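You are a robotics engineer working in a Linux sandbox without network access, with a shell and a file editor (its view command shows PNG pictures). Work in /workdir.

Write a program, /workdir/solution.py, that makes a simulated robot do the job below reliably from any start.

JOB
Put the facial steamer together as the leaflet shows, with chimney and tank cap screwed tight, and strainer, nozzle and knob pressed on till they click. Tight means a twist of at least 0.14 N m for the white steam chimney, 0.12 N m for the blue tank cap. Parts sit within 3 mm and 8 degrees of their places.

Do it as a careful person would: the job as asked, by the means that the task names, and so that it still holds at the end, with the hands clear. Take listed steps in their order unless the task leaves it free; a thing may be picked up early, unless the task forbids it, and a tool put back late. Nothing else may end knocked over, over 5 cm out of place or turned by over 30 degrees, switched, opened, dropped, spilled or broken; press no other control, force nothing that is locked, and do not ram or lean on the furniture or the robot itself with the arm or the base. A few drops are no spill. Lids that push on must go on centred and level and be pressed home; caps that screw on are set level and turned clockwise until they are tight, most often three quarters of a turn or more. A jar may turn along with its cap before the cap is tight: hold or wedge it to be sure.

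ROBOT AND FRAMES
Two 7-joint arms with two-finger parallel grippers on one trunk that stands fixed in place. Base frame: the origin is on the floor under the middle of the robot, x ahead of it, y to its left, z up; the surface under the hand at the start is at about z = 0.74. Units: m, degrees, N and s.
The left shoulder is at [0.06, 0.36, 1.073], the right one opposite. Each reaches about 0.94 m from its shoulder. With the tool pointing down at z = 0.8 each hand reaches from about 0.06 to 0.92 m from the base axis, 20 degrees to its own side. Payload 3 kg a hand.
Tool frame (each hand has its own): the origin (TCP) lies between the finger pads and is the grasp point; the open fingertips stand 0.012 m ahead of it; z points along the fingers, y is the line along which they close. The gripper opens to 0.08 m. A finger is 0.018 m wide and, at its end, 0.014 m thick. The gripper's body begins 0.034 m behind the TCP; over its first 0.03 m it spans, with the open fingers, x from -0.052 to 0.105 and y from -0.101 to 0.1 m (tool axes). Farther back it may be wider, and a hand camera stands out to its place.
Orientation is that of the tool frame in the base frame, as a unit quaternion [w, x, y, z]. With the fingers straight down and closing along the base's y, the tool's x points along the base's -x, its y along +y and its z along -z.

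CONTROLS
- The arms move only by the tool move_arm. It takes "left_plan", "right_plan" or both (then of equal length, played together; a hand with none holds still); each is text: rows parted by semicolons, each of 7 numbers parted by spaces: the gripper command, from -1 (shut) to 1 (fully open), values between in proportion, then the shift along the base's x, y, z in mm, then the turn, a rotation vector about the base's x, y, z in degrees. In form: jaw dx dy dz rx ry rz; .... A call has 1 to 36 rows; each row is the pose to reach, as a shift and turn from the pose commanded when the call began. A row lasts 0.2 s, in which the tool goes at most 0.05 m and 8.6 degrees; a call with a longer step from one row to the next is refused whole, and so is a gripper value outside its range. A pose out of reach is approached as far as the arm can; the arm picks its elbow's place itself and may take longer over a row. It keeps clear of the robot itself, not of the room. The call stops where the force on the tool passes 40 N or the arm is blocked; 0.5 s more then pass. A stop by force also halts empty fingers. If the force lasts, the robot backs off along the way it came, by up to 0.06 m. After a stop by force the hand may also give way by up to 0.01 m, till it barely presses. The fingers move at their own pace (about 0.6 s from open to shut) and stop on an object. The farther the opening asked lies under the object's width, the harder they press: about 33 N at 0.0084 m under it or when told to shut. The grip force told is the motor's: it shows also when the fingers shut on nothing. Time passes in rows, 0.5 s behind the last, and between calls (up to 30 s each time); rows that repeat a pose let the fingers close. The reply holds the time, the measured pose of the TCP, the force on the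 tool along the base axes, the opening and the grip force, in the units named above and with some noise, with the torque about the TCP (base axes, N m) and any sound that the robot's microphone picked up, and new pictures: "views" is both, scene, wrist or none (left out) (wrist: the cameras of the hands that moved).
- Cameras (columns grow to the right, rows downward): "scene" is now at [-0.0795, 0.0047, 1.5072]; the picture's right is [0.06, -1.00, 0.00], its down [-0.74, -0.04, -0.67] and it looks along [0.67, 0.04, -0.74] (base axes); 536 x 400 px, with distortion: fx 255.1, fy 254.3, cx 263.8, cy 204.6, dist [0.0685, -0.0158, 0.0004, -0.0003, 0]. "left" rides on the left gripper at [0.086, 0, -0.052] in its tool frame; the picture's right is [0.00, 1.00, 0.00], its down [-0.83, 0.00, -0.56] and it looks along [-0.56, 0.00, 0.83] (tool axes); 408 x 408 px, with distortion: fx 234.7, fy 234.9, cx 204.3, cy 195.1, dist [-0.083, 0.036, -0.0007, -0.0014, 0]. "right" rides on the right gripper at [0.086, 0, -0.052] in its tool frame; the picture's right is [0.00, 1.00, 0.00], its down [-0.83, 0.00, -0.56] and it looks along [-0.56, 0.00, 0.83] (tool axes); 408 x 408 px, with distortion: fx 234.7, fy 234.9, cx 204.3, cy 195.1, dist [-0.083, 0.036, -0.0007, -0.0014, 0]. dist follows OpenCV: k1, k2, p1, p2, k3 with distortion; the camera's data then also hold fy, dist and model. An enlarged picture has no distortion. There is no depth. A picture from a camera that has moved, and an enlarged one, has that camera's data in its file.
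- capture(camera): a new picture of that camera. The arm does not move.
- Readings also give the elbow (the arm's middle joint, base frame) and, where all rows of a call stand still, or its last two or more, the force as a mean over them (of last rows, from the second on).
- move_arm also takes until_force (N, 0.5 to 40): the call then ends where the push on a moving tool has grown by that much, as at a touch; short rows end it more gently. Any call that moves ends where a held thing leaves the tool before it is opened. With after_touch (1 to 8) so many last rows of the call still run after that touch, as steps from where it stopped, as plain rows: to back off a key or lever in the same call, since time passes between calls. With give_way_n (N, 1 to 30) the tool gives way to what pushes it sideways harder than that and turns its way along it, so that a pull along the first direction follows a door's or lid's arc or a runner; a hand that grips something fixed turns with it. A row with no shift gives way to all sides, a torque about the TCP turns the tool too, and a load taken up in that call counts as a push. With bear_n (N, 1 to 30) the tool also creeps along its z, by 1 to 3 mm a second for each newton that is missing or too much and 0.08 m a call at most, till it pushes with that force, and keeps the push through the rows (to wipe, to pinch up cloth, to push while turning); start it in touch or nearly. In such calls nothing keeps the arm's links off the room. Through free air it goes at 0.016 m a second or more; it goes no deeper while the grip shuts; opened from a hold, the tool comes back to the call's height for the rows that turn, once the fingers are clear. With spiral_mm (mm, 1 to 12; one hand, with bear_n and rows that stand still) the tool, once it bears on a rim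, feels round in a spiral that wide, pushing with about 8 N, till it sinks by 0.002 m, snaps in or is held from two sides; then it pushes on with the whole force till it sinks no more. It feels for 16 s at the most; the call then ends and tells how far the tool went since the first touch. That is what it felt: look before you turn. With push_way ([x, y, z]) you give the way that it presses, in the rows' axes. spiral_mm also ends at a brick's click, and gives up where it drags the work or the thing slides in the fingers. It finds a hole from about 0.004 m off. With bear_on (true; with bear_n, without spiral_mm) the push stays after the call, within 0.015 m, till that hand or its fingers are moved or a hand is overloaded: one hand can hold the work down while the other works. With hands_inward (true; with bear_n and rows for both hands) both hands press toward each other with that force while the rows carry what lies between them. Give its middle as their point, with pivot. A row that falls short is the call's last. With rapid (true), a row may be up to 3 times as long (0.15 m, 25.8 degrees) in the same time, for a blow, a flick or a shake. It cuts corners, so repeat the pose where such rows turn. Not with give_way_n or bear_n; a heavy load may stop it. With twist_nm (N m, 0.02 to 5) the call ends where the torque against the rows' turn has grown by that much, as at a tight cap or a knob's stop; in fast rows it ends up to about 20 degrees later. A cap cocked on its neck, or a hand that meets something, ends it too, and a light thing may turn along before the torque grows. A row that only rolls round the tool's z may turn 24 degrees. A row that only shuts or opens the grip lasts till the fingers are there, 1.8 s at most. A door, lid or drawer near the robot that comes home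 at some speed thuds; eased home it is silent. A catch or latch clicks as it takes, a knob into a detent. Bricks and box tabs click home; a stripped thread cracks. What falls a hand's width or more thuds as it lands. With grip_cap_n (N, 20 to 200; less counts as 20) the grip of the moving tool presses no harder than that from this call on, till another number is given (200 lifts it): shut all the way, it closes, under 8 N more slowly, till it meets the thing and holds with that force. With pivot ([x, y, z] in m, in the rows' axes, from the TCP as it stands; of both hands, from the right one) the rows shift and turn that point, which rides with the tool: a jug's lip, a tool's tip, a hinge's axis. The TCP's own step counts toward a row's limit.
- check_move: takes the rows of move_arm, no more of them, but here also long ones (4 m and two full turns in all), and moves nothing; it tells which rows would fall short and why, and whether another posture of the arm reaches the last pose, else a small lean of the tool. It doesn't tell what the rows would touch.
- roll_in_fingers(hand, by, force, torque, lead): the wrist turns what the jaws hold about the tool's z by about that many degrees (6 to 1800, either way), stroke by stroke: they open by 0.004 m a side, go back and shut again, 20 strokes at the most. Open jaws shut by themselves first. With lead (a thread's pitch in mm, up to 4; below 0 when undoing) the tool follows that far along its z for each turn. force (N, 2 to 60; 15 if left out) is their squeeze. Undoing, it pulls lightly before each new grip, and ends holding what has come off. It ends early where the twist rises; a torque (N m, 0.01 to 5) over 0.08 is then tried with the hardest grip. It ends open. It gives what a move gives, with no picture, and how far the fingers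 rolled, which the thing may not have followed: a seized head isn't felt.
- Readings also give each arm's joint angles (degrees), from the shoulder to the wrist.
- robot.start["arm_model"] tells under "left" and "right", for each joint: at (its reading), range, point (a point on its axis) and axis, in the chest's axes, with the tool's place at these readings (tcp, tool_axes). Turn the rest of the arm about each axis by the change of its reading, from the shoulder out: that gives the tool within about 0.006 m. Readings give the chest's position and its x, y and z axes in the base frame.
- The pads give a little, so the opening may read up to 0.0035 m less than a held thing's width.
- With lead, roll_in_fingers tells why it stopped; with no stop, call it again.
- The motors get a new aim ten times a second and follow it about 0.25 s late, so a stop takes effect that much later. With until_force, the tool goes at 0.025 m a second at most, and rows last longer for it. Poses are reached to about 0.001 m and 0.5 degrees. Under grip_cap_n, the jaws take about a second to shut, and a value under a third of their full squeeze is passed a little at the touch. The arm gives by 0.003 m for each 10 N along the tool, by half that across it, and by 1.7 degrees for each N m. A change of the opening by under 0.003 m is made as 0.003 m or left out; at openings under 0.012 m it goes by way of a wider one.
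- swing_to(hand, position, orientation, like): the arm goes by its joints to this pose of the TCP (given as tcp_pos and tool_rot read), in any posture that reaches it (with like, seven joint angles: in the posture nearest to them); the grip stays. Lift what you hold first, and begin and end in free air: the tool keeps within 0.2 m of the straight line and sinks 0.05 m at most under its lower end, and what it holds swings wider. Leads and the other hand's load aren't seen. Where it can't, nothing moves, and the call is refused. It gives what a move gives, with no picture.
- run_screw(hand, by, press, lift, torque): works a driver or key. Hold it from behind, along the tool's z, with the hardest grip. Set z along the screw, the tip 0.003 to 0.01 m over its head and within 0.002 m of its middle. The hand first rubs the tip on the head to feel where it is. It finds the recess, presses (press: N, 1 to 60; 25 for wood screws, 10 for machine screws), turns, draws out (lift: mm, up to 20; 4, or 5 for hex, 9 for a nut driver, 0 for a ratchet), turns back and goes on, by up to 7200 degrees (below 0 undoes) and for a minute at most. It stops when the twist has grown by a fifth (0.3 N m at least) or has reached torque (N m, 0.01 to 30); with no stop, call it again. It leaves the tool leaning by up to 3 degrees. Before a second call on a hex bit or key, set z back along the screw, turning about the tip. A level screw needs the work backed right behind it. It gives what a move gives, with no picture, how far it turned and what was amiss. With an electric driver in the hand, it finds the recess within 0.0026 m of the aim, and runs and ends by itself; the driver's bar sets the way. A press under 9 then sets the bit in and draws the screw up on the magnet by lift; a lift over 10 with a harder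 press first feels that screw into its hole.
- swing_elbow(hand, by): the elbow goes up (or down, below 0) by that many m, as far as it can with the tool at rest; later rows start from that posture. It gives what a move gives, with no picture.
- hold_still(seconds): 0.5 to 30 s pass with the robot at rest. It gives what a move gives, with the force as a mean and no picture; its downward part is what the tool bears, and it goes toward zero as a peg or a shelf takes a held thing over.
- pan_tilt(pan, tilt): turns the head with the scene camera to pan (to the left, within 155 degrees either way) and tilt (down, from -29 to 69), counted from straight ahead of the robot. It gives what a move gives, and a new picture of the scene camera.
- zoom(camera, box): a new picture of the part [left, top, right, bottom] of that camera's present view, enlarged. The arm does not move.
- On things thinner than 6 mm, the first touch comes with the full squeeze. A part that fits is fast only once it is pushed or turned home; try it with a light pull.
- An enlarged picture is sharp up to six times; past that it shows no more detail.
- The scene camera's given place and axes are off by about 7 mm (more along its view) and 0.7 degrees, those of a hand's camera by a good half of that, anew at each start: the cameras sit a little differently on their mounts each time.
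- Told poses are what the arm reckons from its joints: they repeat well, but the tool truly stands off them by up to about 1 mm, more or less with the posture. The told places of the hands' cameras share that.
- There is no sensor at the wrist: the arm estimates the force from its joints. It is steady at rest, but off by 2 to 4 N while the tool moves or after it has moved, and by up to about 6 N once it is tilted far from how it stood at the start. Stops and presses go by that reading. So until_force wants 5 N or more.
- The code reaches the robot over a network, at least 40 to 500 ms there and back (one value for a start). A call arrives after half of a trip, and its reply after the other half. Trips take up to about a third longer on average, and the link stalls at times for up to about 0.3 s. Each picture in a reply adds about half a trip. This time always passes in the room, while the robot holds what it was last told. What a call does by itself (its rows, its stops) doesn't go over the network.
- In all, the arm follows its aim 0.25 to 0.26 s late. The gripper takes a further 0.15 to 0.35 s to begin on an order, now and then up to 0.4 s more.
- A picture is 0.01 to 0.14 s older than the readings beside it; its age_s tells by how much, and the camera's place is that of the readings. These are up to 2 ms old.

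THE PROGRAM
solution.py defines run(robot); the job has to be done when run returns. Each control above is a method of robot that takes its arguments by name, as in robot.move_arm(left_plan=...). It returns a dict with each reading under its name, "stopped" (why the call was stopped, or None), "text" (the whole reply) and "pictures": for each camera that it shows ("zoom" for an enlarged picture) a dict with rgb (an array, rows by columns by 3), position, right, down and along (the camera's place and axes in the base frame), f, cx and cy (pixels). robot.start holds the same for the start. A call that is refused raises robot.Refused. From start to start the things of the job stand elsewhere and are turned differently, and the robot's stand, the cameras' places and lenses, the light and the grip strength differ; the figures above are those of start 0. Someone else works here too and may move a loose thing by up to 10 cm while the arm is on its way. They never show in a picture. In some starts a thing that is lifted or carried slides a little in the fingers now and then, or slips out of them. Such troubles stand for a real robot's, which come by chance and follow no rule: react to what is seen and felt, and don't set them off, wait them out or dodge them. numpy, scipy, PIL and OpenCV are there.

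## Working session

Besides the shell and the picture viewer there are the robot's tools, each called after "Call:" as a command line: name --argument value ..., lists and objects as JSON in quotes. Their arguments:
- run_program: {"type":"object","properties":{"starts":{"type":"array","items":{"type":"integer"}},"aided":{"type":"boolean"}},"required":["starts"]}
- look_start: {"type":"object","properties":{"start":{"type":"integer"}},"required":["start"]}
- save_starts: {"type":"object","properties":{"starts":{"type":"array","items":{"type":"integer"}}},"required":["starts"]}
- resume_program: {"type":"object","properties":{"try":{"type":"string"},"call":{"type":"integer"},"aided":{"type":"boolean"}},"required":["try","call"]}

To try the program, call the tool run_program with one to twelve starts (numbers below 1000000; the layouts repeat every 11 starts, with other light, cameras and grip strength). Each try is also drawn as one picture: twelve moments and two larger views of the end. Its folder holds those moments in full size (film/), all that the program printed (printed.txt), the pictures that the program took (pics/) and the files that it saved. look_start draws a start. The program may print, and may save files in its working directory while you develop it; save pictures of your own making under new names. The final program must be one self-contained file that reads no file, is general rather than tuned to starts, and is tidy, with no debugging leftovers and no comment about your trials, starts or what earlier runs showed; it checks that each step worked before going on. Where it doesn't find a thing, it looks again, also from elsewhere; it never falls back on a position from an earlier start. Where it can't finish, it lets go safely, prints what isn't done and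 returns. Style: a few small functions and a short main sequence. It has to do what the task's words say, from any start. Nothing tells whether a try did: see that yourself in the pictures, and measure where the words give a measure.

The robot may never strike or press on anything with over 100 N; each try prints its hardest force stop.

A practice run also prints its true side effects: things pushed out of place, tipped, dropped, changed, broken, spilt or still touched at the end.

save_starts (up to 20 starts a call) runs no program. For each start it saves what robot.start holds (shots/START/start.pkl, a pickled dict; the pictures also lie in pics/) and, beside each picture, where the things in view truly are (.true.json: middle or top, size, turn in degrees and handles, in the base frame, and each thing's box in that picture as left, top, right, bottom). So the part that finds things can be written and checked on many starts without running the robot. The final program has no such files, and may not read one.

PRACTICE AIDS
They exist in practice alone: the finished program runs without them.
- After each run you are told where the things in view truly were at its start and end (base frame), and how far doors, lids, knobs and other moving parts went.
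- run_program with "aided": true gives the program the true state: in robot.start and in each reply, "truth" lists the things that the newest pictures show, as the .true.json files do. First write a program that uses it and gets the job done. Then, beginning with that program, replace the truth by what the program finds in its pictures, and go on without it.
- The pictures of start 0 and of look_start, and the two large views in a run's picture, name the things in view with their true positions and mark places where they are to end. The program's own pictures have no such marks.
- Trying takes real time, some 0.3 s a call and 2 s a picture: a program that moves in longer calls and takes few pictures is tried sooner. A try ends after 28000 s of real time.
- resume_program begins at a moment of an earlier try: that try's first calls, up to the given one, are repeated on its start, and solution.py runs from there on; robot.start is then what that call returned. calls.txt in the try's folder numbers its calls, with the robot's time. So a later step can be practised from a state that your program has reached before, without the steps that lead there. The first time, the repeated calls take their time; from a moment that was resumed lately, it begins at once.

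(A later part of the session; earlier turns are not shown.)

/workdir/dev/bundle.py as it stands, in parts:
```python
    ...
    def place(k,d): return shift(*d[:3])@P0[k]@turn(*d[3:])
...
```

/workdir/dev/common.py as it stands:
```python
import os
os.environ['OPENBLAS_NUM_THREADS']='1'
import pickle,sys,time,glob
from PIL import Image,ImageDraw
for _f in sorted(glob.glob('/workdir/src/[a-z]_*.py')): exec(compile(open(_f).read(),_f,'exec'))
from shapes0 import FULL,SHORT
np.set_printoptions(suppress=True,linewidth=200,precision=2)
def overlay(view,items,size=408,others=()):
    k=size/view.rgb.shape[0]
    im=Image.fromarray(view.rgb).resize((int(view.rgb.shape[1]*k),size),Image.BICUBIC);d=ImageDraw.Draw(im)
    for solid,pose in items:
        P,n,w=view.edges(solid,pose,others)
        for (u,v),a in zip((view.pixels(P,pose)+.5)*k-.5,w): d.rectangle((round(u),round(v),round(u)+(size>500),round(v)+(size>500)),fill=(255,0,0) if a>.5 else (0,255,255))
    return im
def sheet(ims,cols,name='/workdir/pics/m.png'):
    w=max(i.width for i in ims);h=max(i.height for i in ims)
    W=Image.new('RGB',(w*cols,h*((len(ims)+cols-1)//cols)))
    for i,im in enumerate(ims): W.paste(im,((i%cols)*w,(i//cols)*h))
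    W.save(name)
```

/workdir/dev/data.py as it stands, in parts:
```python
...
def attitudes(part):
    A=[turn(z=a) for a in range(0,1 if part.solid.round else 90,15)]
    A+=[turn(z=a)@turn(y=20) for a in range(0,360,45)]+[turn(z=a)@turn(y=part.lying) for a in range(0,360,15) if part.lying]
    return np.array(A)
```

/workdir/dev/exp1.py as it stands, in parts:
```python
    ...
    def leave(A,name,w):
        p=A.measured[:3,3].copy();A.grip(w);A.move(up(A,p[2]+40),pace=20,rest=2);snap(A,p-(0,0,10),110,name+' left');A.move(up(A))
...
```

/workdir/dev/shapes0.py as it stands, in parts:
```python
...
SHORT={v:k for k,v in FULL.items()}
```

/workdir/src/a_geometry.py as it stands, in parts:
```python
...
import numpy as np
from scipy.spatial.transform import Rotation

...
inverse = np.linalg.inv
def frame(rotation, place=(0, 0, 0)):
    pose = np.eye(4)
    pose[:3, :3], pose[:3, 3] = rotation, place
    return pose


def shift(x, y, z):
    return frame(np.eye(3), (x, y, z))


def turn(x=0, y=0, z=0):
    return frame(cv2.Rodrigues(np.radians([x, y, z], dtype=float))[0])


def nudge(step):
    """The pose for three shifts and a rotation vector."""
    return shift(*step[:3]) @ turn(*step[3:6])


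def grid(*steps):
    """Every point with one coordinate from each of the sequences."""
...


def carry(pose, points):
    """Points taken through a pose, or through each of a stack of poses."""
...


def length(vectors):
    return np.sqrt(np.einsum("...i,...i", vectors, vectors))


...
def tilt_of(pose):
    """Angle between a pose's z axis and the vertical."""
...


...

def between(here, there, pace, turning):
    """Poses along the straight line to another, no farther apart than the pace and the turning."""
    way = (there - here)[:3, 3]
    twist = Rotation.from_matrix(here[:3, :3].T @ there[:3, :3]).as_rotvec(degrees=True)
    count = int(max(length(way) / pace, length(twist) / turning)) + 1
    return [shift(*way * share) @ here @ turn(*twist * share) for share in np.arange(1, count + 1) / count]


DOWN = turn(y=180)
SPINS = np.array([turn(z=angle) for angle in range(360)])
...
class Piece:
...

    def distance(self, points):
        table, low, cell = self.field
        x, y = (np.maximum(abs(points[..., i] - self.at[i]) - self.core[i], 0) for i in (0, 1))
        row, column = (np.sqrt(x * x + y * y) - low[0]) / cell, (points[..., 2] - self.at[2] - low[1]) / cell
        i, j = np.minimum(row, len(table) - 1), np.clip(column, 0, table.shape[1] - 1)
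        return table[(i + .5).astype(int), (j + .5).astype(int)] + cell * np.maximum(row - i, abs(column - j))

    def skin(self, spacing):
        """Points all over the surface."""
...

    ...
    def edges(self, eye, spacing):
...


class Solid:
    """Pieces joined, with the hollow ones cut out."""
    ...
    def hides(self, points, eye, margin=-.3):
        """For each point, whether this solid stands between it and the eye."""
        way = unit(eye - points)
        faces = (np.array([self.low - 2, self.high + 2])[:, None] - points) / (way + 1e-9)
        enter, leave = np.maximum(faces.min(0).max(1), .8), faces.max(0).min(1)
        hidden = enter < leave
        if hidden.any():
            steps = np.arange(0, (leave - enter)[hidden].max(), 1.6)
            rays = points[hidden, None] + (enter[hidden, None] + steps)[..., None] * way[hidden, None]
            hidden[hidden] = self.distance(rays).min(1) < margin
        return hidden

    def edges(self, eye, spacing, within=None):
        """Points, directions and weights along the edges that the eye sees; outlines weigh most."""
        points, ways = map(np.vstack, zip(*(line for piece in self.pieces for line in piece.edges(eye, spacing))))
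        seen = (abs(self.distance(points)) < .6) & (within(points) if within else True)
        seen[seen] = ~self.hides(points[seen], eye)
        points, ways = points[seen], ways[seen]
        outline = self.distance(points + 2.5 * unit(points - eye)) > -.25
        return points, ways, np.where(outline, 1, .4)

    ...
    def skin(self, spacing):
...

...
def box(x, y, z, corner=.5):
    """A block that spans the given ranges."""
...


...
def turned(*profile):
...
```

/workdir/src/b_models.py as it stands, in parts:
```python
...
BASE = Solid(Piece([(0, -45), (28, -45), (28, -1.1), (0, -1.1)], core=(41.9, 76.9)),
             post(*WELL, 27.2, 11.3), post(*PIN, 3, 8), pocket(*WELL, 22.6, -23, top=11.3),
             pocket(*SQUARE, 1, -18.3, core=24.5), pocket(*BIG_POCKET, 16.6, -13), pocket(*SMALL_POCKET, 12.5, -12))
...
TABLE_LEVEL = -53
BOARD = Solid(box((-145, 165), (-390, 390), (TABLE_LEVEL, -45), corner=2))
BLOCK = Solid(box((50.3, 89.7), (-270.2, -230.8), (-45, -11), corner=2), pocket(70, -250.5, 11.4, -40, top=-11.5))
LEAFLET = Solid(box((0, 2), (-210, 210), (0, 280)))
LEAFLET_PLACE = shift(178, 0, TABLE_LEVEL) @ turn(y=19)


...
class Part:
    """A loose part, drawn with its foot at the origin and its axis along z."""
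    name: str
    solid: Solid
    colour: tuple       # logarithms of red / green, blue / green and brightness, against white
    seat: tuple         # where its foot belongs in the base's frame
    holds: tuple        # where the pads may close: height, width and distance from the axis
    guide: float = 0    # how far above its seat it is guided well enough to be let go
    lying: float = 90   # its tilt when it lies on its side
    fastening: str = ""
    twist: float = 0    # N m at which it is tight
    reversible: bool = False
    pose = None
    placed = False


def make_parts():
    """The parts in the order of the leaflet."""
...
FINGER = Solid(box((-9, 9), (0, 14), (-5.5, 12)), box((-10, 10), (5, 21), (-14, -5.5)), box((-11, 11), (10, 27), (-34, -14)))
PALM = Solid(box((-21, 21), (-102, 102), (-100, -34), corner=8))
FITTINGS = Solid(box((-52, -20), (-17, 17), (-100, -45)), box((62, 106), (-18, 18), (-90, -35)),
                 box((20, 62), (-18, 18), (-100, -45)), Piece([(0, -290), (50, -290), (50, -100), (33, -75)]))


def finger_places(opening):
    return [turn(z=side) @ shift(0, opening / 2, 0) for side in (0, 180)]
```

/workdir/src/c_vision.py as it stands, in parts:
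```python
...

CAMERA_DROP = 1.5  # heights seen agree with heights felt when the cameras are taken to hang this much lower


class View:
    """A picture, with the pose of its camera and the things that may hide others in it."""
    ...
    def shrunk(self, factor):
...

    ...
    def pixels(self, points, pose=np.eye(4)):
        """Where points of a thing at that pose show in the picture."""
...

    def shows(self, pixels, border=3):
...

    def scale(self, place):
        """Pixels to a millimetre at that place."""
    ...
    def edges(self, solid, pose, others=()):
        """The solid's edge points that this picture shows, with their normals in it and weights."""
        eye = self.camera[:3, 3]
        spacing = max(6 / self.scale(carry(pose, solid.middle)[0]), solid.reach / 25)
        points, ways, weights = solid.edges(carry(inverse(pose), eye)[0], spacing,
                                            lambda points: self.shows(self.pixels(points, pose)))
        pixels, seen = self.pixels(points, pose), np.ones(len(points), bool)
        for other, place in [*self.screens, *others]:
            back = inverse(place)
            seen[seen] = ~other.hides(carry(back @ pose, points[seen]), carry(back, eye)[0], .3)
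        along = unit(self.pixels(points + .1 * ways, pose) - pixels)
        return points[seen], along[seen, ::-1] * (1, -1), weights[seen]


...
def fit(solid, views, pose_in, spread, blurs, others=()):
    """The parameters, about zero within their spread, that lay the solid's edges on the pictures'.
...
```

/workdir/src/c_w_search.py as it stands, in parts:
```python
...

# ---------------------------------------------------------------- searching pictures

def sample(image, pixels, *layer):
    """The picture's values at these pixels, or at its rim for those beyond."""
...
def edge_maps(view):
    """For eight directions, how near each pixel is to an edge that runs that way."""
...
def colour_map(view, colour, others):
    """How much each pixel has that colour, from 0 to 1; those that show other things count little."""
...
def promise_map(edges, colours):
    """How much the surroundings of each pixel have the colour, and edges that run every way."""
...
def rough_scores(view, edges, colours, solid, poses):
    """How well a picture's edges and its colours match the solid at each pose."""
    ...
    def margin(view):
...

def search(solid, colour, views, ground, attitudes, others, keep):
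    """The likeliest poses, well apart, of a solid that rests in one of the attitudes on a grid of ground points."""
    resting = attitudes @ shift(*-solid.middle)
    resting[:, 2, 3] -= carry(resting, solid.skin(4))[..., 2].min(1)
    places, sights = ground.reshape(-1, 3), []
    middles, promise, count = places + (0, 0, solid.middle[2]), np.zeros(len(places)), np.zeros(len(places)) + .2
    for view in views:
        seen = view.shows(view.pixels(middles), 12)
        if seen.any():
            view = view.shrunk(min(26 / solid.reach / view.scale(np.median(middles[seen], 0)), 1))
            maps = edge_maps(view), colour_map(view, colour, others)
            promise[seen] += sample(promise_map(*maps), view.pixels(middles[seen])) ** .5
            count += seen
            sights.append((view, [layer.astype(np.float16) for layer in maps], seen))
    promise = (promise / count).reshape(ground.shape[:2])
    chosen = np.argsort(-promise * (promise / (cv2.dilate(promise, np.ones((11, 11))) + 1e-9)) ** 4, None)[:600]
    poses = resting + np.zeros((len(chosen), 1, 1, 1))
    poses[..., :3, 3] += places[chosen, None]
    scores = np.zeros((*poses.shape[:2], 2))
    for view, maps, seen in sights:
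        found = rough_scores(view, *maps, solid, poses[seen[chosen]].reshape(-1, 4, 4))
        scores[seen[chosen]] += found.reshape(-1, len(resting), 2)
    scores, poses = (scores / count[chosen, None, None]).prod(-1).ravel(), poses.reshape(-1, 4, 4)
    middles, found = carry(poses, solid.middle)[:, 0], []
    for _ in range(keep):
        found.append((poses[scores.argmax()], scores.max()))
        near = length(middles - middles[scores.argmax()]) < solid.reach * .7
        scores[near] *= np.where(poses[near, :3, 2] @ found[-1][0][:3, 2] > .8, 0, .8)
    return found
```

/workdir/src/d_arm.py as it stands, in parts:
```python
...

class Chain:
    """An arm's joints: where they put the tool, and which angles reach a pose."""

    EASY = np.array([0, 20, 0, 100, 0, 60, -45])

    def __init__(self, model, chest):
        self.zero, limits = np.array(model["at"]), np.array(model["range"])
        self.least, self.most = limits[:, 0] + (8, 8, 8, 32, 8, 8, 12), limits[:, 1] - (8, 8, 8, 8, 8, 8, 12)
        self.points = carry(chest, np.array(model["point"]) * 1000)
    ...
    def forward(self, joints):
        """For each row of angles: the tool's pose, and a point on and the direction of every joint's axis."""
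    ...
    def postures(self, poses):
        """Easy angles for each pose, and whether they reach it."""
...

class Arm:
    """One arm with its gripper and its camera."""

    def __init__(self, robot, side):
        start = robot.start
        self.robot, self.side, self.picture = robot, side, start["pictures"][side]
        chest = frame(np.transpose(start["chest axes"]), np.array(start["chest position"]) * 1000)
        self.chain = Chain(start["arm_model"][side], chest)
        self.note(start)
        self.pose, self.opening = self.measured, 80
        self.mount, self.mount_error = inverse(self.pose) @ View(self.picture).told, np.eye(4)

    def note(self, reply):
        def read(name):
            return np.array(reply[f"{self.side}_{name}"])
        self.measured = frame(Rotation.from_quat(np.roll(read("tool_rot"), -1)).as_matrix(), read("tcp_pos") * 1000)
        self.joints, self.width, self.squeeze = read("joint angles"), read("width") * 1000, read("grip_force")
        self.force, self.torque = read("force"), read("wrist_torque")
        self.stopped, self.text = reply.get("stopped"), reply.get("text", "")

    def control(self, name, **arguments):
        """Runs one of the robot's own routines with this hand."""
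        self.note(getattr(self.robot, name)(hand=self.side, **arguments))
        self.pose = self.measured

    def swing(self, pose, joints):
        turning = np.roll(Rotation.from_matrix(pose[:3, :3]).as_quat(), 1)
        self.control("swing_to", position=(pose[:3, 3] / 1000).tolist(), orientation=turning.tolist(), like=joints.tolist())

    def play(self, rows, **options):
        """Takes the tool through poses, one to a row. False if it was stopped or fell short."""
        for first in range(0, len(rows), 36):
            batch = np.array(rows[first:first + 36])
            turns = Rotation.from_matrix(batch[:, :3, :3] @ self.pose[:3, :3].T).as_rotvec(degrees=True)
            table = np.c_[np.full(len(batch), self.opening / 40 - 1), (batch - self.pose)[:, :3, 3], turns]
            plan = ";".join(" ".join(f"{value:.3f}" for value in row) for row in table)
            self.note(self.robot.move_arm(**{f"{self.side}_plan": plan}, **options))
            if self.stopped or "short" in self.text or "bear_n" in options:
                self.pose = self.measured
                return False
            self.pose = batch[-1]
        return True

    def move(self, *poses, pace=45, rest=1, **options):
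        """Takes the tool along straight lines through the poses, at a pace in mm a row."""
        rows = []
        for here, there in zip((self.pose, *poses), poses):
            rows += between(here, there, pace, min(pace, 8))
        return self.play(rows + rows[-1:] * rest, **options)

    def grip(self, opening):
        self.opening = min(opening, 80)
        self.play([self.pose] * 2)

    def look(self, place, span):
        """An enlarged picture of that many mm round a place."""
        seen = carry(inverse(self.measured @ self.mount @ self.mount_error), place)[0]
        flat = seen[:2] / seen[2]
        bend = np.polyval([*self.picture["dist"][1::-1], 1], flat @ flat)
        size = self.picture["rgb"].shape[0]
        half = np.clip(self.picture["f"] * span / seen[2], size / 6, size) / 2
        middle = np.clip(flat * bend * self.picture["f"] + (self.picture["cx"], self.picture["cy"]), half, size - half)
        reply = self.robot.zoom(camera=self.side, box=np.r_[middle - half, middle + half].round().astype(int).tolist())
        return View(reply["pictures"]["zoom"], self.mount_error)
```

```bash
cd /workdir && mkdir -p old && cp -r src old/src_0715 && python3 - <<'E'
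s=open('src/a_geometry.py').read()
old=s[s.index("        hidden = enter < leave\n"):s.index("    def edges(self, eye, spacing, within=None)")]
new='''        hidden, live = np.zeros(len(points), bool), np.flatnonzero(enter < leave)
        while len(live):
            gaps = self.distance(points[live, None] + (enter[live, None] + (0, 1.5, 3))[..., None] * way[live, None])
            hidden[live] = gaps.min(1) < margin
            enter[live] += 3 + np.maximum(.8 * gaps[:, -1], 1.5)
            live = live[~hidden[live] & (enter[live] < leave[live])]
        return hidden

'''
s=s.replace(old,new)
s=s.replace('''def between(here''','''def apart(one, other):
    """How far two poses differ, a degree counting as half a millimetre."""
    step = inverse(one) @ other
    return max(length(step[:3, 3]), np.degrees(Rotation.from_matrix(step[:3, :3]).magnitude()) / 2)


def between(here''')
s=s.replace('''    def distance(self, points):
        table, low, cell = self.field''','''    def moved(self, way):
        piece = copy(self)
        piece.at = self.at + way
        return piece

    def distance(self, points):
        table, low, cell = self.field''')
s=s.replace("from scipy.spatial","from scipy.ndimage import maximum_filter1d\nfrom scipy.spatial")
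open('src/a_geometry.py','w').write(s)

s=open('src/b_models.py').read()
s=s.replace('''LEAFLET = Solid(box((0, 2), (-210, 210), (0, 280)))
LEAFLET_PLACE = shift(178, 0, TABLE_LEVEL) @ turn(y=19)
''','''LEAFLET = Solid(box((0, 320), (-240, 240), (-1, 1)))  # each side of the tent card, with room for how it is set up
LEAFLET_PLACES = shift(166, 0, TABLE_LEVEL) @ turn(y=-71), shift(376, 0, TABLE_LEVEL) @ turn(y=-109)
''')
s=s.replace('''    pose = None
    placed = False
''','''    pose = None         # where it was last seen, while it is loose
    state = "loose"     # then "seated", and "done" once it is fast

    @property
    def middle(self):
        return carry(self.pose, self.solid.middle)[0]

    @property
    def proud(self):
        """How far above its seat it comes to rest before it is fastened."""
        return {"screw": 4.3, "click": 1.5, "": 0}[self.fastening]
''')
s=s[:s.index('def finger_places')]+'''BODY = np.vstack([PALM.skin(10), FITTINGS.skin(10)])
WRIST = turned((0, -72), (40, -60), (66, -28), (72, 0), (0, 0)).skin(20)


def finger_places(opening):
    return [turn(z=side) @ shift(0, opening / 2, 0) for side in (0, 180)]


def fingers(opening):
    return np.vstack([carry(place, FINGER.skin(4.5)) for place in finger_places(opening)])
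'''
s=s.replace("(33, -75)]))\n\n\nBODY","(33, -75)]))\nBODY")
open('src/b_models.py','w').write(s)

s=open('src/c_vision.py').read()
s=s.replace("solid.reach / 25)","solid.reach / 50)")
s+='''

def settle(solid, starts, views, spread, blurs, others=(), about=None):
    """The pose near one of the starts that fits the pictures, and the share of edges found.

    The spread is that of shifts and turns in the frame `about`, by default level and in the solid's middle.
    """
    best = starts[0], 0
    for start in starts:
        pivot = shift(*carry(start, solid.middle)[0]) if about is None else about
        rest = inverse(pivot) @ start
        values, share = fit(solid, views, lambda step, _: pivot @ nudge(step) @ rest, spread, blurs, others)
        if share > best[1]:
            best = pivot @ nudge(values) @ rest, share
        if share > SURE:
            break
    return best
'''
s=s.replace('''CAMERA_DROP = 1.5  # heights seen agree with heights felt when the cameras are taken to hang this much lower
''','''CAMERA_DROP = 1.5  # heights seen agree with heights felt when the cameras are taken to hang this much lower
SURE, LIKELY = .6, .42  # shares of a thing's edges that are found in pictures
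''')
open('src/c_vision.py','w').write(s)

s=open('src/c_w_search.py').read()
s=s[s.index("\n\n# ---------------------------------------------------------------- searching"):]
s=s[:s.index("def search(")]+'''def search(solid, colour, views, ground, attitudes, others=()):
    """A few likely poses and their scores, for a solid that rests on the ground in one of the attitudes."""
    lattice, sights = ground.lattice(min(solid.reach / 6, 12)), []
    middles = lattice.reshape(-1, 3) + (0, 0, solid.middle[2] - solid.low[2])
    promise, count = np.zeros(len(middles)), np.full(len(middles), .2)
    for view in views:
        seen = view.shows(view.pixels(middles), 12)
        if seen.any():
            view = view.shrunk(min(26 / solid.reach / view.scale(np.median(middles[seen], 0)), 1))
            maps = edge_maps(view), colour_map(view, colour, others)
            promise[seen] += sample(promise_map(*maps), view.pixels(middles[seen])) ** .5
            count += seen
            sights.append((view, [layer.astype(np.float16) for layer in maps], seen))
    promise = (promise / count).reshape(lattice.shape[:2])
    chosen = np.argsort(-promise * (promise / (cv2.dilate(promise, np.ones((11, 11))) + 1e-9)) ** 4, None)[:500]
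    poses = np.stack([ground.rest(solid, attitude, middles[chosen]) for attitude in attitudes], 1)
    scores = np.zeros((*poses.shape[:2], 2))
    for view, maps, seen in sights:
        found = rough_scores(view, *maps, solid, poses[seen[chosen]].reshape(-1, 4, 4))
        scores[seen[chosen]] += found.reshape(-1, len(attitudes), 2)
    return distinct(solid, poses.reshape(-1, 4, 4), (scores / count[chosen, None, None]).prod(-1).ravel())


def distinct(solid, poses, scores):
    """The four best poses that differ in place or attitude, with their scores."""
    middles = carry(poses, solid.middle)[:, 0]
    for _ in range(4):
        best = scores.argmax()
        yield poses[best], max(scores[best], 0)
        near = length(middles - middles[best]) < solid.reach * .7
        scores[near] *= np.where(poses[near, :3, 2] @ poses[best, :3, 2] > .8, 0, .8)
'''
open('src/d_search.py','w').write(s)
import os;os.remove('src/c_w_search.py')

s=open('src/d_arm.py').read()
s=s[:s.index("class Arm:")]+'''class Arm:
    """One arm with its gripper and its camera."""

    def __init__(self, robot, side):
        start = robot.start
        self.robot, self.side, self.lens = robot, side, start["pictures"][side]
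        chest = frame(np.transpose(start["chest axes"]), np.array(start["chest position"]) * 1000)
        self.chain = Chain(start["arm_model"][side], chest)
        self.note(start)
        self.mount, self.mount_error, self.white = inverse(self.pose) @ View(self.lens).told, np.eye(4), 0
        self.home = shift(*self.chain.points[0] * (1, 1.3, 1) + (260, 0, 0)) @ DOWN
        self.opening, self.load, self.grasp = 80, None, None

    def note(self, reply):
        def read(name):
            return np.array(reply[f"{self.side}_{name}"])
        self.pose = frame(Rotation.from_quat(np.roll(read("tool_rot"), -1)).as_matrix(), read("tcp_pos") * 1000)
        self.joints, self.width = read("joint angles"), read("width") * 1000
        self.stopped, self.text = reply.get("stopped"), reply.get("text", "")

    def control(self, name, **arguments):
        """Runs one of the robot's own routines with this hand."""
        self.note(getattr(self.robot, name)(hand=self.side, **arguments))

    def swing(self, pose, joints):
        turning = np.roll(Rotation.from_matrix(pose[:3, :3]).as_quat(), 1)
        self.control("swing_to", position=(pose[:3, 3] / 1000).tolist(), orientation=turning.tolist(), like=joints.tolist())

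    def play(self, rows, **options):
        """Takes the tool through poses, one to a row. False if it was stopped."""
        origin = self.pose
        for batch in np.array_split(rows, (len(rows) + 35) // 36):
            turns = Rotation.from_matrix(batch[:, :3, :3] @ origin[:3, :3].T).as_rotvec(degrees=True)
            table = np.c_[np.full(len(batch), self.opening / 40 - 1), (batch - origin)[:, :3, 3], turns]
            plan = ";".join(" ".join(f"{value:.3f}" for value in row) for row in table)
            self.note(self.robot.move_arm(**{f"{self.side}_plan": plan}, **options))
            if self.load and self.width < self.grasp.width / 3:
                self.load = None
                raise Setback("it slipped out of the fingers")
            if self.stopped or apart(self.pose, batch[-1]) > 15:
                break
            origin = batch[-1]
        return not self.stopped

    def move(self, *poses, pace=45, **options):
        """Takes the tool along straight lines through the poses, at a pace in mm a row."""
        lines = [between(here, there, pace, min(pace, 8.2)) for here, there in zip((self.pose, *poses), poses)]
        return self.play(sum(lines, []) + [poses[-1]], **options)

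    def grip(self, opening):
        self.opening = min(opening, 80)
        self.play([self.pose])

    def shape(self):
        """Points all over the hand and what it holds, in the tool's frame."""
        load = [carry(inverse(self.grasp.pose), self.load.solid.skin(6))] if self.load else []
        return np.vstack([BODY, fingers(self.width), fingers(max(self.opening, self.width)), *load])

    def look(self, place, span):
        """An enlarged picture of that many mm round a place."""
        seen = carry(inverse(self.pose @ self.mount @ self.mount_error), place)[0]
        flat, size = np.clip(seen[:2] / max(seen[2], 1), -1, 1), len(self.lens["rgb"])
        bend = np.polyval([*self.lens["dist"][1::-1], 1], flat @ flat)
        half = np.clip(self.lens["f"] * span / max(seen[2], 1), size / 6, size) // 2
        middle = np.clip(flat * bend * self.lens["f"] + (self.lens["cx"], self.lens["cy"]), half, size - half).round()
        reply = self.robot.zoom(camera=self.side, box=np.r_[middle - half, middle + half].astype(int).tolist())
        screens = [(FINGER, self.pose @ place) for place in finger_places(self.width)]
        return View(reply["pictures"]["zoom"], self.mount_error, screens, self.white)
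'''
s=s.replace('''class Chain:''','''class Setback(Exception):
    """A step didn't go as planned."""


class Chain:''')
open('src/e_arm.py','w').write(s);os.remove('src/d_arm.py')
E
cat > src/f_plan.py <<'E'


# ---------------------------------------------------------------- planning grasps

TIGHT, SAFE, ROOMY = 1, 5, 15  # margins for the fingers, for the rest of the hand and for travel
GAPS, GAP_COSTS = np.array([0, 4, 8, 12]), np.array([3, 1, .3, 0])  # room beside a part for each finger to open
STAND_OFF = 70


class Relief:
    """The heights of the table and of things on it, to the millimetre."""

    CORNER, SIZE = (150, -800), (1000, 1650)

    def __init__(self, level, things):
        top = np.full(self.SIZE, level, np.float32)
        for solid, pose in things:
            points = carry(pose, solid.skin(1.5))
            np.maximum.at(top, self.cells(points), points[:, 2].astype(np.float32))
        self.tops = {margin: cv2.dilate(top, np.ones((2 * margin + 1,) * 2)) for margin in (TIGHT, SAFE, ROOMY)}

    def cells(self, points):
        return tuple(np.clip(points[..., i] - self.CORNER[i], 0, self.SIZE[i] - 1).astype(int) for i in (0, 1))

    def height(self, points, margin=TIGHT):
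        return self.tops[margin][self.cells(points)]

    def lift(self, poses, points, margin):
        """How far each pose must rise for the points that ride on it to keep the margin."""
        points = carry(poses.astype(np.float32), points.astype(np.float32))
        return (self.height(points, margin) - points[..., 2]).max(-1) + margin

    def wrist_lift(self, chain, joints):
        wrists = chain.forward(joints)[1][:, 5, None] + WRIST
        return (self.height(wrists, ROOMY) - wrists[..., 2]).max(-1)

    def lattice(self, spacing):
        """A grid of points on the relief."""
        x, y = (np.arange(corner, corner + size, spacing) for corner, size in zip(self.CORNER, self.SIZE))
        points = grid(x, y, [0]).reshape(len(x), len(y), 3)
        return points + self.height(points)[..., None] * (0, 0, 1)

    def rest(self, solid, attitude, places):
        """The poses of a solid in that attitude, let down onto the relief with its middle over each place."""
        poses = np.tile(attitude @ shift(*-solid.middle), (len(places), 1, 1))
        poses[:, :3, 3] += places
        poses[:, 2, 3] += self.lift(poses, solid.skin(solid.reach / 3), TIGHT) - TIGHT
        return poses


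@dataclass(eq=False)
class Grasp:
    """A pose of the tool in a part's frame; any spin of it about the part's axis holds as well."""
    pose: np.ndarray
    width: float
    cost: float = 0


@dataclass
class Stance:
    """A way for one arm to have a part in hand at some place."""
    arm: Arm
    grasp: Grasp
    tool: np.ndarray
    joints: np.ndarray
    gap: float
    cost: float

    @property
    def opening(self):
        return self.grasp.width + np.clip(2 * self.gap, 3.3, 16)


@lru_cache
def grasps_of(part):
    """The grasps, straight or leaning, on the way to which the hand doesn't meet the part."""
    def room(poses, points):
        return part.solid.distance(carry(poses, points)).min()
    grasps = []
    for rank, (height, width, offset) in enumerate(part.holds):
        for depth, lean in grid((3, 7), range(-108, 109, 12)):
            pose = shift(0, offset, height) @ DOWN @ turn(y=lean) @ shift(0, 0, -depth)
            way_in = np.array([pose @ shift(0, 0, -back) for back in range(0, STAND_OFF, 8)])
            if room(pose, fingers(width)) > -1.3 and room(way_in, fingers(width + 8)) > 1 and room(way_in, BODY) > 4:
                grasps.append(Grasp(pose, width, rank * .4 + (depth - 3) * .15 + abs(lean) / 60 + (lean != 0)))
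    return grasps


def free_tools(relief, grasp, tools, fall):
    """Those of the tool's poses at which the hand has room, raised by up to the fall; their gaps and costs."""
    rises = relief.lift(tools, BODY, SAFE)
    keep = (rises <= fall) & (tilt_of(tools) > 100)
    tools, rises = tools[keep], np.maximum(rises[keep], 0)
    rises = np.maximum.accumulate([np.maximum(relief.lift(tools, fingers(grasp.width + 2 * gap), TIGHT), rises)
                                   for gap in GAPS])
    costs = np.where(rises <= fall, rises / 3 + GAP_COSTS[:, None], np.inf)
    best = costs.argmin(0), np.arange(len(tools))
    tools[:, 2, 3] += rises[best]
    costs, gaps = costs[best] + np.clip(relief.lift(tools, BODY, ROOMY) / 8, 0, 1.5), GAPS[best[0]]
    for back in (15, 35, STAND_OFF) if grasp.cost >= 1 else ():
        away = tools @ shift(0, 0, -back)
        costs[np.maximum(relief.lift(away, BODY, SAFE), relief.lift(away, fingers(grasp.width + 8), TIGHT)) > 0] = np.inf
    keep = np.isfinite(costs)
    return tools[keep], gaps[keep], costs[keep] + ((180 - tilt_of(tools[keep])) / 50) ** 2


def strain(arm, relief, tools):
    """Joint angles for each pose of the tool, and a cost for being awkward, far off or out of reach."""
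    joints, reached = arm.chain.postures(tools)
    room = np.minimum(joints - arm.chain.least, arm.chain.most - joints)
    costs = (np.maximum(1 - room / 25, 0) ** 2).sum(1) * 2 + abs(joints - arm.joints).max(1) / 150
    return joints, np.where(reached & (relief.wrist_lift(arm.chain, joints) <= 0), costs, np.inf)


def stances(arms, relief, part, pose, grasps, fall=0, least_gap=0):
    """For each arm and grasp, the cheapest stance with the part at that pose, or up to the fall above it."""
    spun = pose @ SPINS[::15 if part.solid.round else 90]
    options = [(grasp, *option) for grasp in grasps for option in zip(*free_tools(relief, grasp, spun @ grasp.pose, fall))
               if option[1] >= least_gap]
    found = {}
    for arm in arms if options else ():
        all_joints, strains = strain(arm, relief, np.array([option[1] for option in options]))
        for (grasp, tool, gap, cost), joints, extra in zip(options, all_joints, strains):
            if cost + extra < (found[arm, grasp].cost if (arm, grasp) in found else np.inf):
                found[arm, grasp] = Stance(arm, grasp, tool, joints, gap, cost + extra)
    return found


def free_spots(relief, board, radius):
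    """A few level places with room round them, where both arms reach."""
    places = relief.lattice(5)
    heights, on_board = places[..., 2], carry(inverse(board), places)
    uneven = cv2.morphologyEx(heights, cv2.MORPH_GRADIENT, np.ones((3, 3))) > 1
    level, room = (5 * cv2.distanceTransform(np.uint8(~taken), cv2.DIST_L2, 5)
                   for taken in (uneven, on_board[..., 2] > BOARD.high[2] + 3))
    merit = np.minimum(room - radius, 110) - length(places[..., :2] - (500, 0)) / 5
    merit[(level < radius + 10) | (on_board[..., 0] < -270) | (abs(on_board[..., 1]) > 420)] = -np.inf
    for _ in range(4):
        best = places[np.unravel_index(merit.argmax(), merit.shape)]
        yield best
        merit[length(places - best) < 90] = -np.inf


def destinations(bench, part, relief):
    """Where a part may be put next, with the cost of the detour: its seat, else a spot from which it gets there."""
    seat = shift(0, 0, part.proud) @ bench.seat(part)
    if part is bench.due():
        yield 0, seat, True
    seats = stances(bench.arms, relief, part, seat, grasps_of(part), part.guide)
    spots = list(free_spots(relief, bench.board, part.solid.high[0]))
    for spot in spots:
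        standing = shift(*spot)
        if stances(bench.arms, relief, part, standing, {grasp for _, grasp in seats}, 0, 4).keys() & seats.keys():
            yield 6, standing, False
    for spot in spots[:2] if part.lying else ():
        for heading in (90, 270, 0, 180):
            yield 14, relief.rest(part.solid, turn(z=heading) @ turn(y=part.lying), spot[None])[0], False


def best_route(bench, part, picks):
    """The cheapest of the picks, the put that goes with it, and whether that is at the part's seat."""
    relief, best, least = bench.relief(part), None, np.inf
    arms, grasps = ({key[i] for key in picks} for i in (0, 1))
    for detour, pose, seated in destinations(bench, part, relief) if picks else ():
        puts = stances(arms, relief, part, pose, grasps, part.guide if seated else 0)
        for key in picks.keys() & puts.keys():
            cost = detour + picks[key].cost + key[1].cost + puts[key].cost
            if cost < least:
                best, least = (picks[key], puts[key], seated), cost
        if least < detour + 9:
            break
    return best


def picks_of(bench, part, relief):
    return stances(bench.arms, relief, part, part.pose, grasps_of(part), least_gap=4)
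E
cat > src/g_bench.py <<'E'


# ---------------------------------------------------------------- keeping track of things

class Bench:
    """The robot's arms and what is known of the things on the table."""

    def __init__(self, robot):
        self.robot, self.arms = robot, [Arm(robot, side) for side in ("left", "right")]
        self.parts, self.assembly, self.base, self.board = make_parts(), BASE, None, None

    def due(self):
        """The first part that isn't done."""
        return next((part for part in self.parts if part.state != "done"), None)

    def seat(self, part):
        return self.base @ shift(*part.seat)

    def assembled(self, parts):
        return Solid(*BASE.pieces, *(piece.moved(part.seat) for part in parts for piece in part.solid.pieces))

    def finish(self, part):
        part.state, part.pose = "done", None
        self.assembly = self.assembled([part for part in self.parts if part.state == "done"])

    def things(self, *but):
        """The solids that stand on the board and the table, with their poses."""
        fixed = [(self.assembly, self.base), (BLOCK, self.board)] + [(LEAFLET, self.board @ side) for side in LEAFLET_PLACES]
        return fixed + [(part.solid, part.pose) for part in self.parts if part.pose is not None and part not in but]

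    def relief(self, *but, extra=()):
        return Relief(self.board[2, 3] + TABLE_LEVEL, [(BOARD, self.board), *self.things(*but), *extra])

    def ground(self):
        """The relief of what loose parts may rest on."""
        return Relief(self.board[2, 3] + TABLE_LEVEL, [(BOARD, self.board), *self.things()[:2]])
E
cat > dev/tp.py <<'E'
from common import *
poses=pickle.load(open('poses.pkl','rb'));cal=pickle.load(open('cal.pkl','rb'))
class R: pass
def bench_of(s):
    r=R();r.start=pickle.load(open(f'/workdir/shots/{s}/start.pkl','rb'))
    b=Bench(r);b.base=b.board=cal[s]['baseleft']@shift(0,0,0)
    for a in b.arms: a.joints=a.chain.postures(a.home[None])[0][0]
    g=b.ground()
    for p in b.parts:
        p.pose=poses[s][p.name]
        if s==6 and 'basket' in p.name: p.pose=g.rest(p.solid,np.eye(4),p.middle[None])[0]
    return b
def lean(g): return np.degrees(np.arctan2(-g.pose[0,2],-g.pose[2,2]))
def desc(st): return 't%d g%d c%.1f'%(round(180-tilt_of(st.tool)),st.gap,st.cost)
if __name__=='__main__':
  for s in map(int,sys.argv[1:]):
    b=bench_of(s);t0=time.time();row=[]
    if s==0: print({SHORT[p.name]:len(grasps_of(p)) for p in b.parts})
    for p in b.parts:
        txt=''
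        for k in range(3):
            picks=picks_of(b,p,b.relief(p));r=best_route(b,p,picks)
            if not r: txt+=' NONE(%d)'%len(picks);break
            a,c,seated=r;fall=(c.tool@inverse(c.grasp.pose))[2,3]-b.seat(p)[2,3]-p.proud
            txt+=' %s l%d/%d %s>%s%s'%(a.arm.side[0],round(lean(a.grasp)),a.grasp.pose[2,3],desc(a),desc(c),' f%.0f'%fall if seated else ' spot%s'%c.tool[:2,3].round())
            if seated: break
            p.pose=c.tool@inverse(c.grasp.pose)
        if s==0 or k or not r or a.cost+c.cost>4.5: row.append('   '+SHORT[p.name]+txt)
        b.finish(p)
    print(s,'%.0fs'%(time.time()-t0));print('\n'.join(row),flush=True)
E
cd dev; (python3 tp.py 0 1 2 3 4 > a.txt &  python3 tp.py 5 6 7 8 9 10 > b.txt; wait); cat a.txt b.txt
```

```text
{'boiler': 76, 'filter': 38, 'ring': 4, 'chimney': 33, 'basket': 76, 'stone': 76, 'nozzle': 38, 'tank': 36, 'strainer': 76, 'cap': 38, 'knob': 76, 'cup': 38, 'vial': 34, 'hood': 12}
0 23s
   boiler r l0/51 t0 g12 c0.8>t0 g12 c0.7 f0
   filter l l0/60 t0 g12 c0.5>t0 g12 c0.6 f0
   ring NONE(0)
   chimney l l0/76 t0 g12 c0.6>t0 g12 c0.6 f-0
   basket l l-36/30 t43 g12 c1.8>t36 g12 c2.3 f4
   stone l l0/37 t0 g12 c0.5>t0 g12 c0.5 f0
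   nozzle l l0/28 t0 g12 c0.5>t0 g12 c0.5 f0
   tank r l0/66 t0 g12 c0.7>t0 g12 c0.6 f0
   strainer r l60/36 t23 g12 c1.0>t60 g12 c3.2 f3
   cap r l0/21 t1 g12 c0.5>t0 g12 c0.6 f-0
   knob l l-24/15 t3 g12 c0.7>t24 g12 c0.8 f0
   cup r l0/34 t19 g12 c0.7>t0 g8 c2.4 f0
   vial r l-24/52 t24 g12 c0.8>t24 g12 c2.3 f0
   hood l l0/78 t0 g12 c0.6>t0 g12 c0.5 f0
1 23s
   ring NONE(4)
   chimney NONE(0)
   basket NONE(0)
   stone NONE(0)
2 34s
   ring NONE(2)
   chimney l l-72/75 t20 g12 c2.2>t72 g12 c4.4 f-0
   knob NONE(0)
   hood l l108/9 t39 g12 c3.0>t40 g12 c1.3 spot[405. -31.] r l0/78 t68 g12 c2.5>t0 g12 c0.6 f0
3 23s
   ring NONE(4)
   chimney NONE(0)
   vial NONE(0)
4 34s
   ring NONE(3)
   cup r l-84/31 t3 g12 c0.6>t6 g12 c0.6 spot[490.  11.] l l-48/35 t42 g12 c1.3>t48 g8 c2.9 f0
5 24s
   ring NONE(0)
   chimney l l-72/75 t32 g12 c2.6>t72 g12 c4.3 f-0
   stone NONE(0)
6 23s
   ring NONE(2)
   chimney l l-72/75 t41 g4 c3.8>t72 g12 c4.3 f-0
   strainer r l60/36 t23 g12 c1.6>t60 g12 c3.2 f3
   cap NONE(0)
7 33s
   ring NONE(0)
   chimney l l96/72 t15 g12 c2.3>t4 g12 c0.5 spot[430.  30.] l l-60/74 t40 g12 c1.3>t60 g12 c2.1 f-0
   basket NONE(0)
   tank NONE(0)
   strainer NONE(0)
8 32s
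   filter l l-48/57 t44 g8 c2.5>t48 g12 c2.6 f3
   ring NONE(4)
   chimney l l-84/73 t22 g12 c2.4>t16 g12 c0.9 spot[425.  31.] l l-60/74 t40 g12 c1.3>t60 g12 c2.2 f-0
   basket NONE(0)
   strainer r l60/36 t23 g12 c1.8>t60 g12 c3.2 f3
9 19s
   ring NONE(2)
   chimney l l72/73 t28 g12 c2.5>t72 g12 c2.7 f-0
   strainer NONE(0)
10 25s
   ring NONE(0)
   basket l l72/26 t16 g12 c0.9>t72 g12 c4.2 f5
   strainer NONE(0)
   hood l l108/7 t42 g12 c5.4>t40 g12 c1.3 spot[405. -33.] r l0/78 t68 g12 c2.5>t0 g12 c0.5 f0
```

```bash
cd /workdir/dev && cat > tp2.py <<'E'
from tp import *
def why(b,p,pose):
    R=b.relief(p);spun=pose@SPINS[::15 if p.solid.round else 90];rows=[]
    for g in grasps_of(p):
        T=spun@g.pose;T=T[tilt_of(T)>100]
        if not len(T): continue
        body=R.lift(T,BODY,SAFE);f0=R.lift(T,fingers(g.width),TIGHT);f4=R.lift(T,fingers(g.width+8),TIGHT)
        away=np.max([np.maximum(R.lift(T@shift(0,0,-k),BODY,SAFE),R.lift(T@shift(0,0,-k),fingers(g.width+8),TIGHT)) for k in(15,35,70)],0)
        for i in range(len(T)): rows.append((max(body[i],f0[i],f4[i]),body[i],f0[i],f4[i],away[i],lean(g),g.pose[2,3],180-tilt_of(T[i]),T[i]))
    rows.sort(key=lambda r:r[0])
    for r in rows[:3]: print('    body %.1f f0 %.1f f4 %.1f away %.1f lean %d z %.0f tilt %.0f'%r[1:8],[(a.chain.postures(r[8][None])[1][0],np.isfinite(strain(a,R,r[8][None])[1][0])) for a in b.arms].__repr__().replace('np.',''))
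    print('    free:',sum(r[0]<=0 for r in rows),'with way in',sum(max(r[0],r[4])<=0 for r in rows))
for a in sys.argv[1:]:
    s,n,*w=a.split(':');b=bench_of(int(s));p=[p for p in b.parts if SHORT[p.name]==n][0]
    if 'first' not in w:
        for q in b.parts[:b.parts.index(p)]: b.finish(q)
    print(a,p.pose[:3,3],'lowest %.1f'%carry(p.pose,p.solid.skin(2))[:,2].min(),'board %.1f'%(b.board[2,3]-45))
    why(b,p,b.seat(p) if 'seat' in w else p.pose)
E
python3 tp2.py 0:ring 1:ring:seat 1:chimney 1:stone 1:basket:first 3:chimney 3:vial 5:stone 6:cap 7:tank 7:strainer 9:strainer 10:strainer
```

```text
0:ring [518.88  29.39 747.89] lowest 748.2 board 747.5
    body -24.1 f0 0.3 f4 0.3 away -13.3 lean 23 z 15 tilt 24 [(True_, True_), (True_, True_)]
    body -26.4 f0 0.3 f4 0.3 away -13.3 lean 23 z 15 tilt 24 [(True_, True_), (False_, False_)]
    body -6.2 f0 0.3 f4 0.3 away -13.3 lean -24 z 15 tilt 25 [(True_, True_), (True_, True_)]
    free: 0 with way in 0
1:ring:seat [483.93 350.58 746.48] lowest 740.6 board 748.0
    body -11.9 f0 25.6 f4 28.5 away 12.9 lean -24 z 15 tilt 24 [(True_, True_), (True_, True_)]
    body -11.9 f0 21.6 f4 28.5 away 12.9 lean -24 z 15 tilt 24 [(False_, False_), (False_, False_)]
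    body -13.9 f0 12.1 f4 28.5 away 12.2 lean -24 z 15 tilt 24 [(True_, True_), (True_, True_)]
    free: 0 with way in 0
1:chimney [741.93 209.75 784.63] lowest 748.5 board 748.0
    body 2.1 f0 -7.6 f4 -6.7 away -7.0 lean -84 z 74 tilt 21 [(True_, True_), (False_, False_)]
    body 3.6 f0 -3.9 f4 -3.0 away -6.0 lean -84 z 73 tilt 21 [(True_, True_), (False_, False_)]
    body 9.5 f0 0.3 f4 2.1 away 11.1 lean -84 z 74 tilt 32 [(True_, True_), (True_, True_)]
    free: 0 with way in 0
1:stone [453.37 158.82 750.41] lowest 740.1 board 748.0
    body -7.5 f0 4.1 f4 5.1 away -8.7 lean -108 z 23 tilt 23 [(True_, True_), (True_, True_)]
    body -7.5 f0 4.1 f4 5.1 away -8.7 lean 108 z 23 tilt 23 [(True_, True_), (True_, True_)]
    body -1.5 f0 7.8 f4 8.8 away -5.0 lean -108 z 24 tilt 23 [(False_, False_), (True_, True_)]
    free: 0 with way in 0
1:basket:first [760.34  55.03 748.35] lowest 748.3 board 748.0
    body -5.3 f0 -18.7 f4 -18.7 away -20.3 lean 0 z 32 tilt 0 [(True_, True_), (False_, False_)]
    body -5.2 f0 -18.8 f4 -18.7 away -20.2 lean 0 z 32 tilt 0 [(True_, True_), (False_, False_)]
    body -5.2 f0 -18.8 f4 -18.8 away -20.2 lean 0 z 32 tilt 0 [(True_, True_), (False_, False_)]
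    free: 9 with way in 9
3:chimney [822.86 263.28 774.97] lowest 739.4 board 748.0
    body 46.8 f0 11.6 f4 14.9 away 38.7 lean -96 z 72 tilt 57 [(False_, False_), (False_, False_)]
    body 46.8 f0 11.6 f4 14.9 away 38.7 lean 96 z 72 tilt 57 [(False_, False_), (False_, False_)]
    body 49.0 f0 13.7 f4 17.1 away 40.9 lean 96 z 73 tilt 57 [(False_, False_), (False_, False_)]
    free: 0 with way in 0
3:vial [ 780.5  -104.45  748.03] lowest 748.0 board 748.0
    body 3.6 f0 -40.7 f4 -40.7 away -10.1 lean -24 z 56 tilt 24 [(False_, False_), (True_, True_)]
    body 8.1 f0 -37.1 f4 -37.1 away -6.4 lean -24 z 53 tilt 24 [(False_, False_), (True_, True_)]
    body 16.3 f0 -39.6 f4 -39.6 away 11.8 lean 35 z 56 tilt 36 [(False_, False_), (True_, True_)]
    free: 0 with way in 0
5:stone [929.2  446.11 739.25] lowest 739.1 board 748.1
    body -43.3 f0 -21.2 f4 -21.1 away -35.8 lean -12 z 37 tilt 12 [(False_, False_), (False_, False_)]
    body -19.9 f0 -19.7 f4 -19.7 away -33.4 lean -24 z 36 tilt 24 [(False_, False_), (False_, False_)]
    body -19.5 f0 -19.7 f4 -19.6 away -33.3 lean -24 z 36 tilt 24 [(False_, False_), (False_, False_)]
    free: 37 with way in 34
6:cap [795.72 -50.05 748.24] lowest 747.8 board 748.1
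    body 31.0 f0 -8.6 f4 -8.6 away 33.4 lean 23 z 24 tilt 23 [(False_, False_), (False_, False_)]
    body 31.8 f0 -8.8 f4 -8.8 away 34.3 lean 23 z 24 tilt 23 [(False_, False_), (False_, False_)]
    body 31.9 f0 -4.9 f4 -4.9 away 34.2 lean 23 z 21 tilt 23 [(False_, False_), (False_, False_)]
    free: 0 with way in 0
7:tank [760.58 -63.73 749.13] lowest 749.0 board 748.4
    body 3.9 f0 -55.9 f4 -55.9 away -12.8 lean -12 z 70 tilt 12 [(True_, True_), (True_, True_)]
    body 7.9 f0 -52.0 f4 -52.0 away -7.3 lean -12 z 66 tilt 12 [(True_, True_), (True_, True_)]
    body 9.2 f0 -57.7 f4 -57.6 away -5.8 lean 0 z 70 tilt 0 [(False_, False_), (True_, True_)]
    free: 0 with way in 0
7:strainer [ 744.82 -399.54  759.39] lowest 748.9 board 748.4
    body 7.7 f0 9.4 f4 9.6 away -2.5 lean -108 z 27 tilt 39 [(False_, False_), (False_, False_)]
    body 7.2 f0 9.4 f4 9.6 away -2.5 lean 108 z 27 tilt 39 [(False_, False_), (False_, False_)]
    body 7.3 f0 10.7 f4 10.8 away -2.9 lean -108 z 30 tilt 39 [(False_, False_), (False_, False_)]
    free: 0 with way in 0
9:strainer [790.53  94.31 757.89] lowest 747.3 board 748.3
    body 22.5 f0 8.6 f4 10.6 away 4.1 lean 59 z 33 tilt 37 [(False_, False_), (False_, False_)]
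    body 24.9 f0 8.2 f4 10.3 away 3.7 lean 59 z 36 tilt 37 [(False_, False_), (False_, False_)]
    body 28.5 f0 11.8 f4 13.8 away 7.3 lean 59 z 31 tilt 37 [(False_, False_), (False_, False_)]
    free: 0 with way in 0
10:strainer [ 894.35 -307.75  750.86] lowest 740.3 board 748.1
    body 0.5 f0 -6.8 f4 -6.8 away -14.1 lean -96 z 32 tilt 13 [(False_, False_), (False_, False_)]
    body 0.9 f0 -6.4 f4 -6.4 away -13.7 lean -96 z 29 tilt 13 [(False_, False_), (False_, False_)]
    body -0.4 f0 0.0 f4 1.1 away -13.0 lean -96 z 32 tilt 20 [(False_, False_), (False_, False_)]
    free: 0 with way in 0
```

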